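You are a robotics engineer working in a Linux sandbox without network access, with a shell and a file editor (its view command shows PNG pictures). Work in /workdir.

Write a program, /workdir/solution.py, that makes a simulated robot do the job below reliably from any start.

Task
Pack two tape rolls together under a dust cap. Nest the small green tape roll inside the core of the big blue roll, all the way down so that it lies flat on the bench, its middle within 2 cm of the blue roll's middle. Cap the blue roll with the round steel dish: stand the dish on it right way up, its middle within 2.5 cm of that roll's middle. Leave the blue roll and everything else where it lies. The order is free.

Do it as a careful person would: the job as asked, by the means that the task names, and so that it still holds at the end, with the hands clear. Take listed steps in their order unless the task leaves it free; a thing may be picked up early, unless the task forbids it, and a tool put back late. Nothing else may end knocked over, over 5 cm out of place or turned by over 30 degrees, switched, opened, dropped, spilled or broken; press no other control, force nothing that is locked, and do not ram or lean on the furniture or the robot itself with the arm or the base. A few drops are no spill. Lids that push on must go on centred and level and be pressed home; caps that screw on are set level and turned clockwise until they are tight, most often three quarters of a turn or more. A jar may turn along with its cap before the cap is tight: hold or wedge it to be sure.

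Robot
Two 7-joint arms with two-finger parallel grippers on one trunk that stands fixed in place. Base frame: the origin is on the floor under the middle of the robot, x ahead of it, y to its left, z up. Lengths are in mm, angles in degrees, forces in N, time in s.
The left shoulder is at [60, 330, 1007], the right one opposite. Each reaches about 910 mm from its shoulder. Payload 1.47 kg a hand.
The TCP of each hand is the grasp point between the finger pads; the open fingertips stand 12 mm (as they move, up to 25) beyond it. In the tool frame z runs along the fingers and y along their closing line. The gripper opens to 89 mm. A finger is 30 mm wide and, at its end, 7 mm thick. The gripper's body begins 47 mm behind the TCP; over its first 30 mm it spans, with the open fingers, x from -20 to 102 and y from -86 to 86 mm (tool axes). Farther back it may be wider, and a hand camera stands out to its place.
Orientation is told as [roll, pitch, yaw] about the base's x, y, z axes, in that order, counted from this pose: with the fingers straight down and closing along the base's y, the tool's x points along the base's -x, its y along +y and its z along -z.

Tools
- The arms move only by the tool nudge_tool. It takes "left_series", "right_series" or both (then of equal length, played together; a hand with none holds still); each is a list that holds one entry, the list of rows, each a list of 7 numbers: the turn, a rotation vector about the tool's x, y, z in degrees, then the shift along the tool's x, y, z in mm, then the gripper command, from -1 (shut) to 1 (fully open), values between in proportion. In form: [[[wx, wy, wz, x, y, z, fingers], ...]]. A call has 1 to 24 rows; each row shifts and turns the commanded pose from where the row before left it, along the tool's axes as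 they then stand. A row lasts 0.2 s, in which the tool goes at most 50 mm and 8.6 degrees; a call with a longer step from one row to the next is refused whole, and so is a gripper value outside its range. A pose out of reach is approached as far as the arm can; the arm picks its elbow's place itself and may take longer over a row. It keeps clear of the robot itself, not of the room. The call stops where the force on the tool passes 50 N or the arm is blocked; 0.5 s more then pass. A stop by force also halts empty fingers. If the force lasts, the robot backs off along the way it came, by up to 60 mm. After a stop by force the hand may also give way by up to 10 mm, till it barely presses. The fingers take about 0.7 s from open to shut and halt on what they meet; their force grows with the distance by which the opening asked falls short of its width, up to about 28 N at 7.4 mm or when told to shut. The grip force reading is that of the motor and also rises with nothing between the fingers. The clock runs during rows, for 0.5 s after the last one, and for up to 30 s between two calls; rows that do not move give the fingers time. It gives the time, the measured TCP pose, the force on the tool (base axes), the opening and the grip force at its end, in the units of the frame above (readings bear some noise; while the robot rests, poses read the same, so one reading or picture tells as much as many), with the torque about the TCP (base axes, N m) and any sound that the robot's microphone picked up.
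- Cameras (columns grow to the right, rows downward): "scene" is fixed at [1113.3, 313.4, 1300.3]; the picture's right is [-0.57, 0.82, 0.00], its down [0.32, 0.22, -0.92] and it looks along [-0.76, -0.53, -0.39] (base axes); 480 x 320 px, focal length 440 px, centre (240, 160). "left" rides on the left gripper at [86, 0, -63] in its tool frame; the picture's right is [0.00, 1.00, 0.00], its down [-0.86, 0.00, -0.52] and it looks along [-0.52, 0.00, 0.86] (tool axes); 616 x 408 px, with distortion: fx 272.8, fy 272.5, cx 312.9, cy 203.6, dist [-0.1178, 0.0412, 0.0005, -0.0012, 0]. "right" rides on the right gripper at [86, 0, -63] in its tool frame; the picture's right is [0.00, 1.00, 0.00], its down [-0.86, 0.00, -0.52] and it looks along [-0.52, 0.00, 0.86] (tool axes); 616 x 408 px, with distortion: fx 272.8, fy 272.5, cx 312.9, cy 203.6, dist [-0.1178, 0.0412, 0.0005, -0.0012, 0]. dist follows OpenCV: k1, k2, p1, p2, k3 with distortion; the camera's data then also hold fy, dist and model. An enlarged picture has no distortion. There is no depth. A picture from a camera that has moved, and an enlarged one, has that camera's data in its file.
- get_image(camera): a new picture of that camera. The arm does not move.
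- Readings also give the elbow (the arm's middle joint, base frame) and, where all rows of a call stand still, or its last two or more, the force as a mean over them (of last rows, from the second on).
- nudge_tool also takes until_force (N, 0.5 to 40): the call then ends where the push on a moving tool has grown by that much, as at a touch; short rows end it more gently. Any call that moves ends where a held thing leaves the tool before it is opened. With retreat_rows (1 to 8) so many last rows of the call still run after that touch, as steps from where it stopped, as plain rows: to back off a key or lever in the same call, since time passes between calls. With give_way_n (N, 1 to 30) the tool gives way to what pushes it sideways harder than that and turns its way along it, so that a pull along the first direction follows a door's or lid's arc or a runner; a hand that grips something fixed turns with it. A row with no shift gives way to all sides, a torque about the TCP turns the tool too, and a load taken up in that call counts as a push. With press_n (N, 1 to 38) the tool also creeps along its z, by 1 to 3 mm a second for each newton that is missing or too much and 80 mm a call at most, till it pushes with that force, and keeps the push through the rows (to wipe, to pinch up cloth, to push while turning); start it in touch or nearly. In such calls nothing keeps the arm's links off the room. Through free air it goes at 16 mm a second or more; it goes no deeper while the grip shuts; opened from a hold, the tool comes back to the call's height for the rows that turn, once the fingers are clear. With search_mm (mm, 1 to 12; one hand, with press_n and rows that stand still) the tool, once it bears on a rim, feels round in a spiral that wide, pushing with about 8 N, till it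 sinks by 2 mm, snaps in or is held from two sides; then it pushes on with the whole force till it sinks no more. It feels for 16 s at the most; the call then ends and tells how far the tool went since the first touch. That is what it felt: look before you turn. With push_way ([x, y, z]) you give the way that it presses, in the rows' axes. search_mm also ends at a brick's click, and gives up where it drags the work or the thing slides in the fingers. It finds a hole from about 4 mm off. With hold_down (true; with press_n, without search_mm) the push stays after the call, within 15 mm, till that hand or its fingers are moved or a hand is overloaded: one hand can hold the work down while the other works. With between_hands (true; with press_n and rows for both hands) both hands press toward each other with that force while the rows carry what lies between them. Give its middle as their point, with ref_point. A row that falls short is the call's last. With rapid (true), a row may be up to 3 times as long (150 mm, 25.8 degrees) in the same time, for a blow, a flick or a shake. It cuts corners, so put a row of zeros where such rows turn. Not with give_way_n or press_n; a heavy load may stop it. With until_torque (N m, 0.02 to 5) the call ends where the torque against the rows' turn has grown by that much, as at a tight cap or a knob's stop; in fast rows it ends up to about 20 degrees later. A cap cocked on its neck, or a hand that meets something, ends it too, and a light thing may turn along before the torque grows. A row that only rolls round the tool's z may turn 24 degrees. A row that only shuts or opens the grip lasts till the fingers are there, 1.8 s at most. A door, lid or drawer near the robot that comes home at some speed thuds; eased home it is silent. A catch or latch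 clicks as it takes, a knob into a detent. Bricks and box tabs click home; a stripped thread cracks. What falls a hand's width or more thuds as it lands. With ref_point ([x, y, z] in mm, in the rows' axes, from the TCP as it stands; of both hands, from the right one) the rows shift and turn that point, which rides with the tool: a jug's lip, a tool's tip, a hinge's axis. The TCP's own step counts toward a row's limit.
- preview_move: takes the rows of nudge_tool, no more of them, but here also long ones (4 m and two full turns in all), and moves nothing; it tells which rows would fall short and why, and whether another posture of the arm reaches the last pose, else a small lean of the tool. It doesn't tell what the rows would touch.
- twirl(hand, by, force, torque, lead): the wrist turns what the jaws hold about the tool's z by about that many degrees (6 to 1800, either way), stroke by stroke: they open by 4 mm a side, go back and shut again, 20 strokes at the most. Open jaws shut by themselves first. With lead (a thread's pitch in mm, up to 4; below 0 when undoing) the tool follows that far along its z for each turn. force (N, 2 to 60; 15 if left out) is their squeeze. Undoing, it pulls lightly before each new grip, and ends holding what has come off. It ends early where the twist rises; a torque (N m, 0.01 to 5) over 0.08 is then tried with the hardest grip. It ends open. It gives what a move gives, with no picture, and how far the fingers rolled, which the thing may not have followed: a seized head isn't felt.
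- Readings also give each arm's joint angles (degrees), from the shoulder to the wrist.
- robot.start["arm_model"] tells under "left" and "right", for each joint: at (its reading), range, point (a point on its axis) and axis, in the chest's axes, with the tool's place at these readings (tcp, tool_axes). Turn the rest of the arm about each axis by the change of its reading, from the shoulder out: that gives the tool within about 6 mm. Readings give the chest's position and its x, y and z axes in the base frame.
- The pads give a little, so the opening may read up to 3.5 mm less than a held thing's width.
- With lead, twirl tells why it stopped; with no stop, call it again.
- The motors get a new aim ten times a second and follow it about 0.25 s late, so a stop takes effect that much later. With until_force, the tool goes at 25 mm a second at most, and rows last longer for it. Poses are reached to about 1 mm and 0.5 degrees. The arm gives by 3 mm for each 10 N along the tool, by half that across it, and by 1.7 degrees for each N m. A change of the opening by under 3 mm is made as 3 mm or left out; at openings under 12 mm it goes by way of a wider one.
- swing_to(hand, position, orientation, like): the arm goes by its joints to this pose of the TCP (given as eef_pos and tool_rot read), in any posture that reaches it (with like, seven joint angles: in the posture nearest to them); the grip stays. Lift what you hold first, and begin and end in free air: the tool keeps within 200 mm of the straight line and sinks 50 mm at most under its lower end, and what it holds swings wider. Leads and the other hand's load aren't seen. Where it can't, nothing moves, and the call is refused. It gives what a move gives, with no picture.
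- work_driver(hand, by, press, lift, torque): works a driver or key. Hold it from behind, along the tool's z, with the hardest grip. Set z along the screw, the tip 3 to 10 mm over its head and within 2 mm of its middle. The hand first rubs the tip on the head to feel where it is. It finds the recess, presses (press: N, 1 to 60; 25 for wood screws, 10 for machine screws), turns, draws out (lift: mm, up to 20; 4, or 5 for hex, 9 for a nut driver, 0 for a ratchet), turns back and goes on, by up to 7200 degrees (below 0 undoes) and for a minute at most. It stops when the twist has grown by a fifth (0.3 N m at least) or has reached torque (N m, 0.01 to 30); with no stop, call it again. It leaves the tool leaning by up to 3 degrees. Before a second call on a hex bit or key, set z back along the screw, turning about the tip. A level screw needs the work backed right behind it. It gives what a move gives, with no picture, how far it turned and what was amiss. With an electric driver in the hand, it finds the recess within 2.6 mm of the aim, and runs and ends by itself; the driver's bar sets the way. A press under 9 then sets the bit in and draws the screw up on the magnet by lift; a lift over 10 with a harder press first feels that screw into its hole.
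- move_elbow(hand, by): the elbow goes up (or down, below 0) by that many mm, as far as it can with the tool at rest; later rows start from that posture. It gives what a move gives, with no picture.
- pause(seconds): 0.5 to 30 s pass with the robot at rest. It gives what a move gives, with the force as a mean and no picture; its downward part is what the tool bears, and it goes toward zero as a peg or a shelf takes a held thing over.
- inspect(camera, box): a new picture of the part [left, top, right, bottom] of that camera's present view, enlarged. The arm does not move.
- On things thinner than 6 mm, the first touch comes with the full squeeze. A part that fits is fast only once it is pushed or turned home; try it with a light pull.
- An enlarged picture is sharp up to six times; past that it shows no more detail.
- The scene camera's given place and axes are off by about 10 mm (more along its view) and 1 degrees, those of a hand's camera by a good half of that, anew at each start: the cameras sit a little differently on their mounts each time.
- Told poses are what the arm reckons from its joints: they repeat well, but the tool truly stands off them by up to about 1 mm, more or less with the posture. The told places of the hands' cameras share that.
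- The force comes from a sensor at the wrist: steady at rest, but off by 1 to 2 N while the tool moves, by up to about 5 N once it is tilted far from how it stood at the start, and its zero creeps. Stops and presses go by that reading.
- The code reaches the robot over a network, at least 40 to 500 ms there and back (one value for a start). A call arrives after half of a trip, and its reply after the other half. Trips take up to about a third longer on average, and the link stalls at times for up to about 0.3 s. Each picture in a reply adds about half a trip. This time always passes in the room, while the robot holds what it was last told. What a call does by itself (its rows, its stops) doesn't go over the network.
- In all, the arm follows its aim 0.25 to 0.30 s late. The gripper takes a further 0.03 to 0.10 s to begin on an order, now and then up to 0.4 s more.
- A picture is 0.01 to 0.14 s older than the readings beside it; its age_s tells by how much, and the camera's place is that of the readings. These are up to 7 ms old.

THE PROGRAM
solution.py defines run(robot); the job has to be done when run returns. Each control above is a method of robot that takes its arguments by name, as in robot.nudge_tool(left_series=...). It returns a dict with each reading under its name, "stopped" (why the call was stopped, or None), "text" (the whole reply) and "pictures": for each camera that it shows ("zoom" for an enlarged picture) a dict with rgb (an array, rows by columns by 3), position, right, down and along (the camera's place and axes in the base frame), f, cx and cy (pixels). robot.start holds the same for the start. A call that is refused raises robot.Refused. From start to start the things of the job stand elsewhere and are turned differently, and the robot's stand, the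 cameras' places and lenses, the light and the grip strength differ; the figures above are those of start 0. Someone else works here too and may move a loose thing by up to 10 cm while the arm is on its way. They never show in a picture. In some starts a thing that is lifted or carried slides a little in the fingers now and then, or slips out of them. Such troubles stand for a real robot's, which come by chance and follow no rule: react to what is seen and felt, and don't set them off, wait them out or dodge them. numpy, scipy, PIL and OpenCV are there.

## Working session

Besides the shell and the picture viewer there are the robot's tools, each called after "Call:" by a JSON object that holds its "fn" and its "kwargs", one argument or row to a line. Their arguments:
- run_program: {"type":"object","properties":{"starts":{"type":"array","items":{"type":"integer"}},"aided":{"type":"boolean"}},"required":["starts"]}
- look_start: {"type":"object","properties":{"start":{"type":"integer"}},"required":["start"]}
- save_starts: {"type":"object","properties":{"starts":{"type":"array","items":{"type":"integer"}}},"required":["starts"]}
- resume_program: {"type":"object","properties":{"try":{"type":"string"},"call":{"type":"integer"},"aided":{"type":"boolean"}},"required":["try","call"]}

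Start 0 reads:
t: 0.0
left_eef_pos: [386.4, 64.4, 1181.0]
left_tool_rot: [0.0, 0.0, 0.0]
left_contact_force: [0.0, 0.0, 0.0]
left_moment: [0.0, 0.0, 0.0]
left_opening: 88.8
left_gripper_force: 0.1
left_joint angles: [30.9, -7.1, 7.3, 89.2, 0.9, 97.9, -141.7]
left_elbow: [69.9, 315.9, 1303.8]
right_eef_pos: [336.4, -317.8, 1151.7]
right_tool_rot: [0.1, -0.1, 0.1]
right_contact_force: [0.0, 0.0, 0.0]
right_moment: [0.0, 0.0, 0.0]
right_opening: 88.8
right_gripper_force: 0.1
right_joint angles: [71.4, -51.9, -33.5, 115.7, -27.3, 108.7, -140.4]
right_elbow: [22.1, -532.1, 1222.0]
chest position: [-0.2, -0.1, 1006.9]
chest axes: [[1.0, -0.0002, 0.0], [0.0002, 1.0, 0.0], [0.0, 0.0, 1.0]]
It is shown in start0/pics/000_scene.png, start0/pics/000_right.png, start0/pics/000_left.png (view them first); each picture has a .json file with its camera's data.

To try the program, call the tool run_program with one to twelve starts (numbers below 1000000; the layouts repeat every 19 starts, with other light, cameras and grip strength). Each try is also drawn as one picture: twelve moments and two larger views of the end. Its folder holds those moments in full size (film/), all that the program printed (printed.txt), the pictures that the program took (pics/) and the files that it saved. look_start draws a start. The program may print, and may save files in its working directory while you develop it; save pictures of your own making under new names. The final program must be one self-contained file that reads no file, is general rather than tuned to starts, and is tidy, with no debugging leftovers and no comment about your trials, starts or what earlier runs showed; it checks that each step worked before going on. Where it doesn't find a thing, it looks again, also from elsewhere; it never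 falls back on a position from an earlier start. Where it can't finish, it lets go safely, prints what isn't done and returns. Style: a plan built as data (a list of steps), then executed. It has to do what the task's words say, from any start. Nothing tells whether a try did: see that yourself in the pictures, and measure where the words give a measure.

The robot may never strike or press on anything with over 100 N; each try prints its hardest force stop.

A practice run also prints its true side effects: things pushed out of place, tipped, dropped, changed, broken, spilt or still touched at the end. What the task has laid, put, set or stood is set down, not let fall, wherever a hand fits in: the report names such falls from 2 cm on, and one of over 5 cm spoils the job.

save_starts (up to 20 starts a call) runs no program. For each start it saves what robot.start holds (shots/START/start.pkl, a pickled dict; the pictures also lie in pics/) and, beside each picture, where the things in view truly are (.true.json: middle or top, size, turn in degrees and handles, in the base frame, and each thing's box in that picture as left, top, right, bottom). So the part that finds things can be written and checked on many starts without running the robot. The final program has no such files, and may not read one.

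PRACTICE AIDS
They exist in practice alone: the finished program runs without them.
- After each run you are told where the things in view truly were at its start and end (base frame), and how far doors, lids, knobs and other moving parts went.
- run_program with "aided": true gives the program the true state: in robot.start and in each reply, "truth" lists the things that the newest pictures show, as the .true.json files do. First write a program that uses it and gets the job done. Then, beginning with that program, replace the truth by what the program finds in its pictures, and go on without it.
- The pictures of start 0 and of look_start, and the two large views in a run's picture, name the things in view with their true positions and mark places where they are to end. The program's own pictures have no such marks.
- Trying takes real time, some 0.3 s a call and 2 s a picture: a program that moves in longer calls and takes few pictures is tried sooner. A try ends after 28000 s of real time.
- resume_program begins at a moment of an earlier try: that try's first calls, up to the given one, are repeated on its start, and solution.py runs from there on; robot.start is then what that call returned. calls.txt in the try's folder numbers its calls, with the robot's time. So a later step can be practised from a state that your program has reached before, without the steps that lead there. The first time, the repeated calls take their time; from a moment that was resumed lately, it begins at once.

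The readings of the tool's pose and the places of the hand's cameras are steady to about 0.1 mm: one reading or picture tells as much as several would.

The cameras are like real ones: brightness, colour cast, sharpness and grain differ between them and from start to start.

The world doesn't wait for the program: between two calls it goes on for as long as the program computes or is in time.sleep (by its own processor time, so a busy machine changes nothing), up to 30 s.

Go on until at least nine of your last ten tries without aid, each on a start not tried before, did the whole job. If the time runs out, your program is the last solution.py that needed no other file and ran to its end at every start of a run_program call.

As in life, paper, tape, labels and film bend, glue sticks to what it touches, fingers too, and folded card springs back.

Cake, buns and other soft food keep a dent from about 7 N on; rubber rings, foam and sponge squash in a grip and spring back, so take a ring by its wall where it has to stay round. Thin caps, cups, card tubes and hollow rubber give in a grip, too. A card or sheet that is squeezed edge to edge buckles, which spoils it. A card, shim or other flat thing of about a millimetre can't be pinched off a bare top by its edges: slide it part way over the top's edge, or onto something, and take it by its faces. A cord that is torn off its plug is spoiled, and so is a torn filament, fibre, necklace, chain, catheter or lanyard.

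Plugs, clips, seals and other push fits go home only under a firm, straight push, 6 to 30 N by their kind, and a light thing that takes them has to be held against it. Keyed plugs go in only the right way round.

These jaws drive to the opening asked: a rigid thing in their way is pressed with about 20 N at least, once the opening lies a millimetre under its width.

```bash
cd /workdir; ls -laR . | head -50; cat start0/pics/*.json; nproc; python3 -V; python3 -c "import cv2, scipy, numpy; print(cv2.__version__, scipy.__version__, numpy.__version__)"; pip list 2>/dev/null
```

```text
.:
total 16
drwxr-xr-x  4 agent agent 4096 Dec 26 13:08 .
drwxr-xr-x 22 root  root  4096 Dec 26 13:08 ..
drwxr-xr-x  2 agent agent 4096 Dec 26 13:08 pics
drwxr-xr-x  3 agent agent 4096 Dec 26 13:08 start0

./pics:
total 8
drwxr-xr-x 2 agent agent 4096 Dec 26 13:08 .
drwxr-xr-x 4 agent agent 4096 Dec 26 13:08 ..

./start0:
total 12
drwxr-xr-x 3 agent agent 4096 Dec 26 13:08 .
drwxr-xr-x 4 agent agent 4096 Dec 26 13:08 ..
drwxr-xr-x 2 agent agent 4096 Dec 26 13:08 pics

./start0/pics:
total 964
drwxr-xr-x 2 agent agent   4096 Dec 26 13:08 .
drwxr-xr-x 3 agent agent   4096 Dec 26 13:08 ..
-rw-r--r-- 1 agent agent    271 Jan  1  1970 000_left.json
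-rw-r--r-- 1 agent agent 350938 Jan  1  1970 000_left.png
-rw-r--r-- 1 agent agent    270 Jan  1  1970 000_right.json
-rw-r--r-- 1 agent agent 366556 Jan  1  1970 000_right.png
-rw-r--r-- 1 agent agent    197 Jan  1  1970 000_scene.json
-rw-r--r-- 1 agent agent 244440 Jan  1  1970 000_scene.png
{"position": [300.0, 63.5, 1244.0], "right": [0.0012, 1.0, 0.0009], "down": [0.8562, -0.0015, 0.5167], "along": [0.5167, 0.0001, -0.8562], "f": 272.8, "cx": 312.9, "cy": 203.6, "fy": 272.5, "dist": [-0.1178, 0.0412, 0.0005, -0.0012, 0], "model": "radial", "age_s": 0.107}{"position": [249.4, -317.5, 1215.4], "right": [0.0, 1.0, 0.0023], "down": [0.8553, -0.0012, 0.5182], "along": [0.5182, 0.0019, -0.8553], "f": 272.8, "cx": 312.9, "cy": 203.6, "fy": 272.5, "dist": [-0.1178, 0.0412, 0.0005, -0.0012, 0], "model": "radial", "age_s": 0.095}{"position": [1113.3, 313.4, 1300.3], "right": [-0.5722, 0.8201, 0.0], "down": [0.3185, 0.2222, -0.9215], "along": [-0.7558, -0.5273, -0.3884], "f": 439.6, "cx": 240.0, "cy": 160.0, "age_s": 0.081}2
Python 3.13.15
4.12.0 1.16.1 2.3.5
```

View /workdir/start0/pics/000_scene.png

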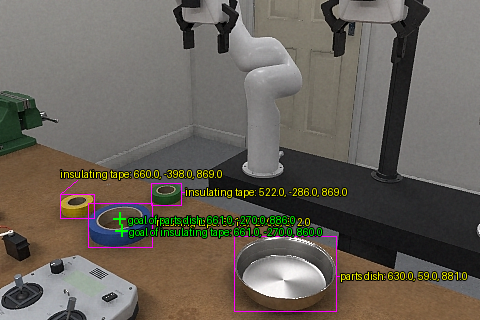

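View /workdir/start0/pics/000_right.png

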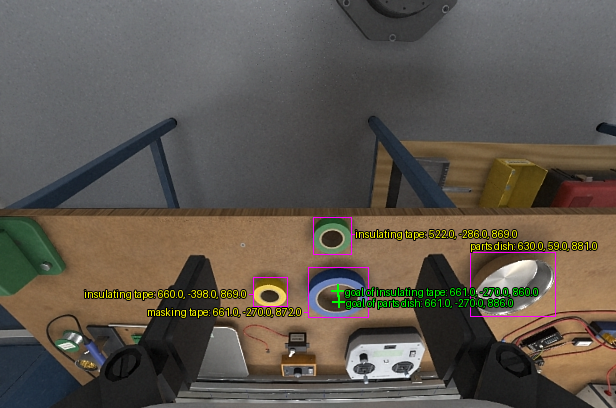

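View /workdir/start0/pics/000_left.png

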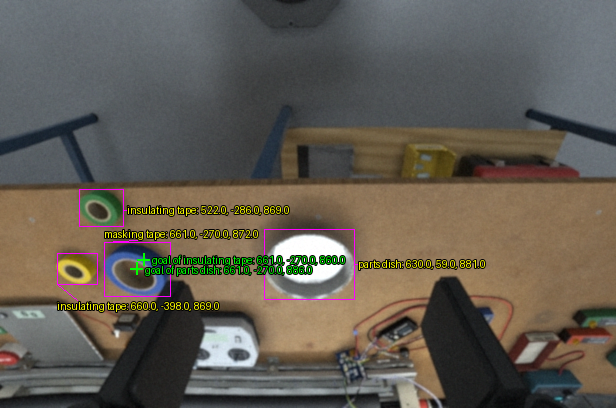

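Call:
{"fn": "save_starts", "kwargs": {
  "starts": [0,1,2,3,4,5,6,7,8,9,10,11,12,13,14,15,16,17,18,19]
}}

```text
shots/0: start.pkl, pics/000_scene.true.json, pics/000_right.true.json, pics/000_left.true.json
shots/1: start.pkl, pics/000_scene.true.json, pics/000_right.true.json, pics/000_left.true.json
shots/2: start.pkl, pics/000_scene.true.json, pics/000_right.true.json, pics/000_left.true.json
shots/3: start.pkl, pics/000_scene.true.json, pics/000_right.true.json, pics/000_left.true.json
shots/4: start.pkl, pics/000_scene.true.json, pics/000_right.true.json, pics/000_left.true.json
shots/5: start.pkl, pics/000_scene.true.json, pics/000_right.true.json, pics/000_left.true.json
shots/6: start.pkl, pics/000_scene.true.json, pics/000_right.true.json, pics/000_left.true.json
shots/7: start.pkl, pics/000_scene.true.json, pics/000_right.true.json, pics/000_left.true.json
shots/8: start.pkl, pics/000_scene.true.json, pics/000_right.true.json, pics/000_left.true.json
shots/9: start.pkl, pics/000_scene.true.json, pics/000_right.true.json, pics/000_left.true.json
shots/10: start.pkl, pics/000_scene.true.json, pics/000_right.true.json, pics/000_left.true.json
shots/11: start.pkl, pics/000_scene.true.json, pics/000_right.true.json, pics/000_left.true.json
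shots/12: start.pkl, pics/000_scene.true.json, pics/000_right.true.json, pics/000_left.true.json
shots/13: start.pkl, pics/000_scene.true.json, pics/000_right.true.json, pics/000_left.true.json
shots/14: start.pkl, pics/000_scene.true.json, pics/000_right.true.json, pics/000_left.true.json
shots/15: start.pkl, pics/000_scene.true.json, pics/000_right.true.json, pics/000_left.true.json
shots/16: start.pkl, pics/000_scene.true.json, pics/000_right.true.json, pics/000_left.true.json
shots/17: start.pkl, pics/000_scene.true.json, pics/000_right.true.json, pics/000_left.true.json
shots/18: start.pkl, pics/000_scene.true.json, pics/000_right.true.json, pics/000_left.true.json
shots/19: start.pkl, pics/000_scene.true.json, pics/000_right.true.json, pics/000_left.true.json
```

```bash
cd /workdir; ls -R shots/0; cat shots/0/pics/000_right.true.json; echo; cat shots/0/pics/000_scene.true.json; python3 -c "
import pickle, numpy as np
s=pickle.load(open('shots/0/start.pkl','rb'))
for k,v in s.items():
    if k=='pictures':
        for c,p in v.items():
            print(c,{kk:(vv if kk!='rgb' else vv.shape) for kk,vv in p.items()})
    else: print(repr(k),':',v)
"
```

```text
shots/0:
pics
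start.pkl

shots/0/pics:
000_left.json
000_left.png
000_left.true.json
000_right.json
000_right.png
000_right.true.json
000_scene.json
000_scene.png
000_scene.true.json
{"time_s": 0.0, "things": [{"name": "insulating tape", "centre": [522.0, -286.0, 869.0], "size": [62.0, 62.0, 19.0], "yaw": 16.0, "tilt": 0, "foot_top_z": [860.0, 879.0], "box": [313, 217, 351, 254]}, {"name": "bench front", "top": [620.0, 175.0, 860.0], "size": [1800.0, 230.0], "yaw": -90.0}, {"name": "parts dish", "centre": [630.0, 59.0, 881.0], "size": [150.0, 146.0, 42.0], "yaw": -1.0, "tilt": 0, "foot_top_z": [860.0, 902.0], "box": [470, 252, 555, 316]}, {"name": "masking tape", "centre": [661.0, -270.0, 872.0], "size": [112.0, 112.0, 25.0], "yaw": -90.0, "tilt": 0, "foot_top_z": [860.0, 885.0], "box": [308, 267, 368, 317]}, {"name": "insulating tape", "centre": [660.0, -398.0, 869.0], "size": [62.0, 62.0, 19.0], "yaw": -90.0, "tilt": 0, "foot_top_z": [860.0, 879.0], "box": [253, 277, 287, 306]}]}
{"time_s": 0.0, "things": [{"name": "insulating tape", "centre": [522.0, -286.0, 869.0], "size": [62.0, 62.0, 19.0], "yaw": 16.0, "tilt": 0, "foot_top_z": [860.0, 879.0], "box": [151, 183, 181, 205]}, {"name": "bench front", "top": [620.0, 175.0, 860.0], "size": [1800.0, 230.0], "yaw": -90.0}, {"name": "parts dish", "centre": [630.0, 59.0, 881.0], "size": [150.0, 146.0, 42.0], "yaw": -1.0, "tilt": 0, "foot_top_z": [860.0, 902.0], "box": [234, 236, 336, 311]}, {"name": "masking tape", "centre": [661.0, -270.0, 872.0], "size": [112.0, 112.0, 25.0], "yaw": -90.0, "tilt": 0, "foot_top_z": [860.0, 885.0], "box": [88, 203, 152, 247]}, {"name": "insulating tape", "centre": [660.0, -398.0, 869.0], "size": [62.0, 62.0, 19.0], "yaw": -90.0, "tilt": 0, "foot_top_z": [860.0, 879.0], "box": [60, 194, 94, 218]}]}'stopped'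 : None
'text' : t: 0.0
left_eef_pos: [386.4, 64.4, 1181.0]
left_tool_rot: [0.0, 0.0, 0.0]
left_contact_force: [0.0, 0.0, 0.0]
left_moment: [0.0, 0.0, 0.0]
left_opening: 88.8
left_gripper_force: 0.1
left_joint angles: [30.9, -7.1, 7.3, 89.2, 0.9, 97.9, -141.7]
left_elbow: [69.9, 315.9, 1303.8]
right_eef_pos: [336.4, -317.8, 1151.7]
right_tool_rot: [0.1, -0.1, 0.1]
right_contact_force: [0.0, 0.0, 0.0]
right_moment: [0.0, 0.0, 0.0]
right_opening: 88.8
right_gripper_force: 0.1
right_joint angles: [71.4, -51.9, -33.5, 115.7, -27.3, 108.7, -140.4]
right_elbow: [22.1, -532.1, 1222.0]
chest position: [-0.2, -0.1, 1006.9]
chest axes: [[1.0, -0.0002, 0.0], [0.0002, 1.0, 0.0], [0.0, 0.0, 1.0]]
't' : 0.0
'left_eef_pos' : [386.4, 64.4, 1181.0]
'left_tool_rot' : [0.0, 0.0, 0.0]
'left_contact_force' : [0.0, 0.0, 0.0]
'left_moment' : [0.0, 0.0, 0.0]
'left_opening' : 88.8
'left_gripper_force' : 0.1
'left_joint angles' : [30.9, -7.1, 7.3, 89.2, 0.9, 97.9, -141.7]
'left_elbow' : [69.9, 315.9, 1303.8]
'right_eef_pos' : [336.4, -317.8, 1151.7]
'right_tool_rot' : [0.1, -0.1, 0.1]
'right_contact_force' : [0.0, 0.0, 0.0]
'right_moment' : [0.0, 0.0, 0.0]
'right_opening' : 88.8
'right_gripper_force' : 0.1
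'right_joint angles' : [71.4, -51.9, -33.5, 115.7, -27.3, 108.7, -140.4]
'right_elbow' : [22.1, -532.1, 1222.0]
'chest position' : [-0.2, -0.1, 1006.9]
'chest axes' : [[1.0, -0.0002, 0.0], [0.0002, 1.0, 0.0], [0.0, 0.0, 1.0]]
scene {'position': array([1113.3,  313.4, 1300.3]), 'right': array([-0.5722,  0.8201,  0.    ]), 'down': array([ 0.3185,  0.2222, -0.9215]), 'along': array([-0.7558, -0.5273, -0.3884]), 'f': 439.6, 'cx': 240.0, 'cy': 160.0, 'age_s': 0.081, 'rgb': (320, 480, 3)}
right {'position': array([ 249.4, -317.5, 1215.4]), 'right': array([0.    , 1.    , 0.0023]), 'down': array([ 0.8553, -0.0012,  0.5182]), 'along': array([ 0.5182,  0.0019, -0.8553]), 'f': 272.8, 'cx': 312.9, 'cy': 203.6, 'fy': 272.5, 'dist': array([-0.1178,  0.0412,  0.0005, -0.0012,  0.    ]), 'model': 'radial', 'age_s': 0.095, 'rgb': (408, 616, 3)}
left {'position': array([ 300. ,   63.5, 1244. ]), 'right': array([1.2e-03, 1.0e+00, 9.0e-04]), 'down': array([ 0.8562, -0.0015,  0.5167]), 'along': array([ 5.167e-01,  1.000e-04, -8.562e-01]), 'f': 272.8, 'cx': 312.9, 'cy': 203.6, 'fy': 272.5, 'dist': array([-0.1178,  0.0412,  0.0005, -0.0012,  0.    ]), 'model': 'radial', 'age_s': 0.107, 'rgb': (408, 616, 3)}
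'arm_model' : {'left': {'at': [30.92, -7.14, 7.33, 89.2, 0.92, 97.9, -141.68], 'range': [[-175.0, 175.0], [-116.0, 118.0], [-175.0, 175.0], [-3.0, 181.0], [-175.0, 175.0], [-95.0, 178.0], [-175.0, 175.0]], 'point': [[60.0, 330.0, 0.0], [60.0, 330.0, 0.0], [28.7, 348.7, 290.7], [69.6, 316.4, 297.2], [326.7, 111.7, 421.0], [326.7, 111.7, 421.0], [386.3, 64.6, 323.9]], 'axis': [[0.0, 0.0, -1.0], [0.5138, 0.8579, 0.0], [0.1067, -0.0639, -0.9922], [0.6182, 0.7858, 0.0159], [-0.7772, 0.6142, -0.1372], [0.62, 0.7846, 0.0], [0.0001, -0.0001, 1.0]], 'slides': [False, False, False, False, False, False, False], 'tcp': [386.3, 64.6, 174.1], 'tool_axes': [[-1.0, 0.0, 0.0001], [0.0, 1.0, 0.0001], [-0.0001, 0.0001, -1.0]]}, 'right': {'at': [71.36, -51.88, -33.47, 115.71, -27.27, 108.73, -140.38], 'range': [[-175.0, 175.0], [-116.0, 118.0], [-175.0, 175.0], [-3.0, 181.0], [-175.0, 175.0], [-95.0, 178.0], [-175.0, 175.0]], 'point': [[60.0, -330.0, 0.0], [60.0, -330.0, 0.0], [-13.7, -548.4, 180.9], [22.4, -532.1, 215.3], [277.3, -366.7, 391.3], [277.3, -366.7, 391.3], [336.0, -318.0, 294.5]], 'axis': [[0.0, 0.0, 1.0], [-0.9475, 0.3197, 0.0], [-0.2515, -0.7455, 0.6173], [-0.6816, 0.5892, 0.4338], [0.7282, 0.6042, 0.3236], [-0.6386, 0.7696, 0.0003], [0.0018, 0.0019, -1.0]], 'slides': [False, False, False, False, False, False, False], 'tcp': [336.3, -317.7, 144.7], 'tool_axes': [[-1.0, -0.0012, -0.0018], [-0.0012, 1.0, 0.0019], [0.0018, 0.0019, -1.0]]}}
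```

```bash
cd /workdir; cat > /tmp/summ.py <<'E'
import pickle, json, glob, sys, numpy as np
from PIL import Image, ImageDraw
ids=sorted(int(p.split('/')[1]) for p in glob.glob('shots/*'))
for i in ids:
    s=pickle.load(open(f'shots/{i}/start.pkl','rb'))
    th={}
    for c in ['scene','left','right']:
        for t in json.load(open(f'shots/{i}/pics/000_{c}.true.json'))['things']:
            key=(t['name'],tuple(t.get('centre',t.get('top'))))
            th.setdefault(key,[t,''])[1]+=c[0]
    print(i,'L',s['left_eef_pos'],s['left_tool_rot'],'R',s['right_eef_pos'],s['right_tool_rot'],'scene',s['pictures']['scene']['position'], s['chest position'])
    for k,(t,c) in sorted(th.items()):
        print('    ',k,t['size'],t['yaw'],t.get('foot_top_z'),c)
E
python3 /tmp/summ.py
cat > /tmp/mont.py <<'E'
import sys
from PIL import Image, ImageDraw
ids=[int(a) for a in sys.argv[2:]]
W=480+616*2
im=Image.new('RGB',(W,408*len(ids)))
for r,i in enumerate(ids):
    x=0
    for c in ['scene','right','left']:
        p=Image.open(f'shots/{i}/pics/000_{c}.png'); im.paste(p,(x,r*408)); x+=p.width
    ImageDraw.Draw(im).text((5,r*408+330),str(i),fill='white')
im.save(sys.argv[1])
E
python3 /tmp/mont.py /tmp/m0.png 1 2 3 4;python3 /tmp/mont.py /tmp/m1.png 5 6 7 8;python3 /tmp/mont.py /tmp/m2.png 9 10 11 12;python3 /tmp/mont.py /tmp/m3.png 13 14 15 16;python3 /tmp/mont.py /tmp/m4.png 17 18 19 0
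```

```text
0 L [386.4, 64.4, 1181.0] [0.0, 0.0, 0.0] R [336.4, -317.8, 1151.7] [0.1, -0.1, 0.1] scene [1113.3  313.4 1300.3] [-0.2, -0.1, 1006.9]
     ('bench front', (620.0, 175.0, 860.0)) [1800.0, 230.0] -90.0 None slr
     ('insulating tape', (522.0, -286.0, 869.0)) [62.0, 62.0, 19.0] 16.0 [860.0, 879.0] slr
     ('insulating tape', (660.0, -398.0, 869.0)) [62.0, 62.0, 19.0] -90.0 [860.0, 879.0] slr
     ('masking tape', (661.0, -270.0, 872.0)) [112.0, 112.0, 25.0] -90.0 [860.0, 885.0] slr
     ('parts dish', (630.0, 59.0, 881.0)) [150.0, 146.0, 42.0] -1.0 [860.0, 902.0] slr
1 L [419.4, 195.7, 1086.5] [0.1, 0.1, 0.0] R [373.6, -115.6, 1127.9] [0.0, 0.0, 0.1] scene [1046.2 -400.5 1272.9] [0.0, 0.0, 1007.1]Traceback (most recent call last):
  File "/tmp/summ.py", line 13, in <module>
    print('    ',k,t['size'],t['yaw'],t.get('foot_top_z'),c)
                   ~^^^^^^^^
KeyError: 'size'
```

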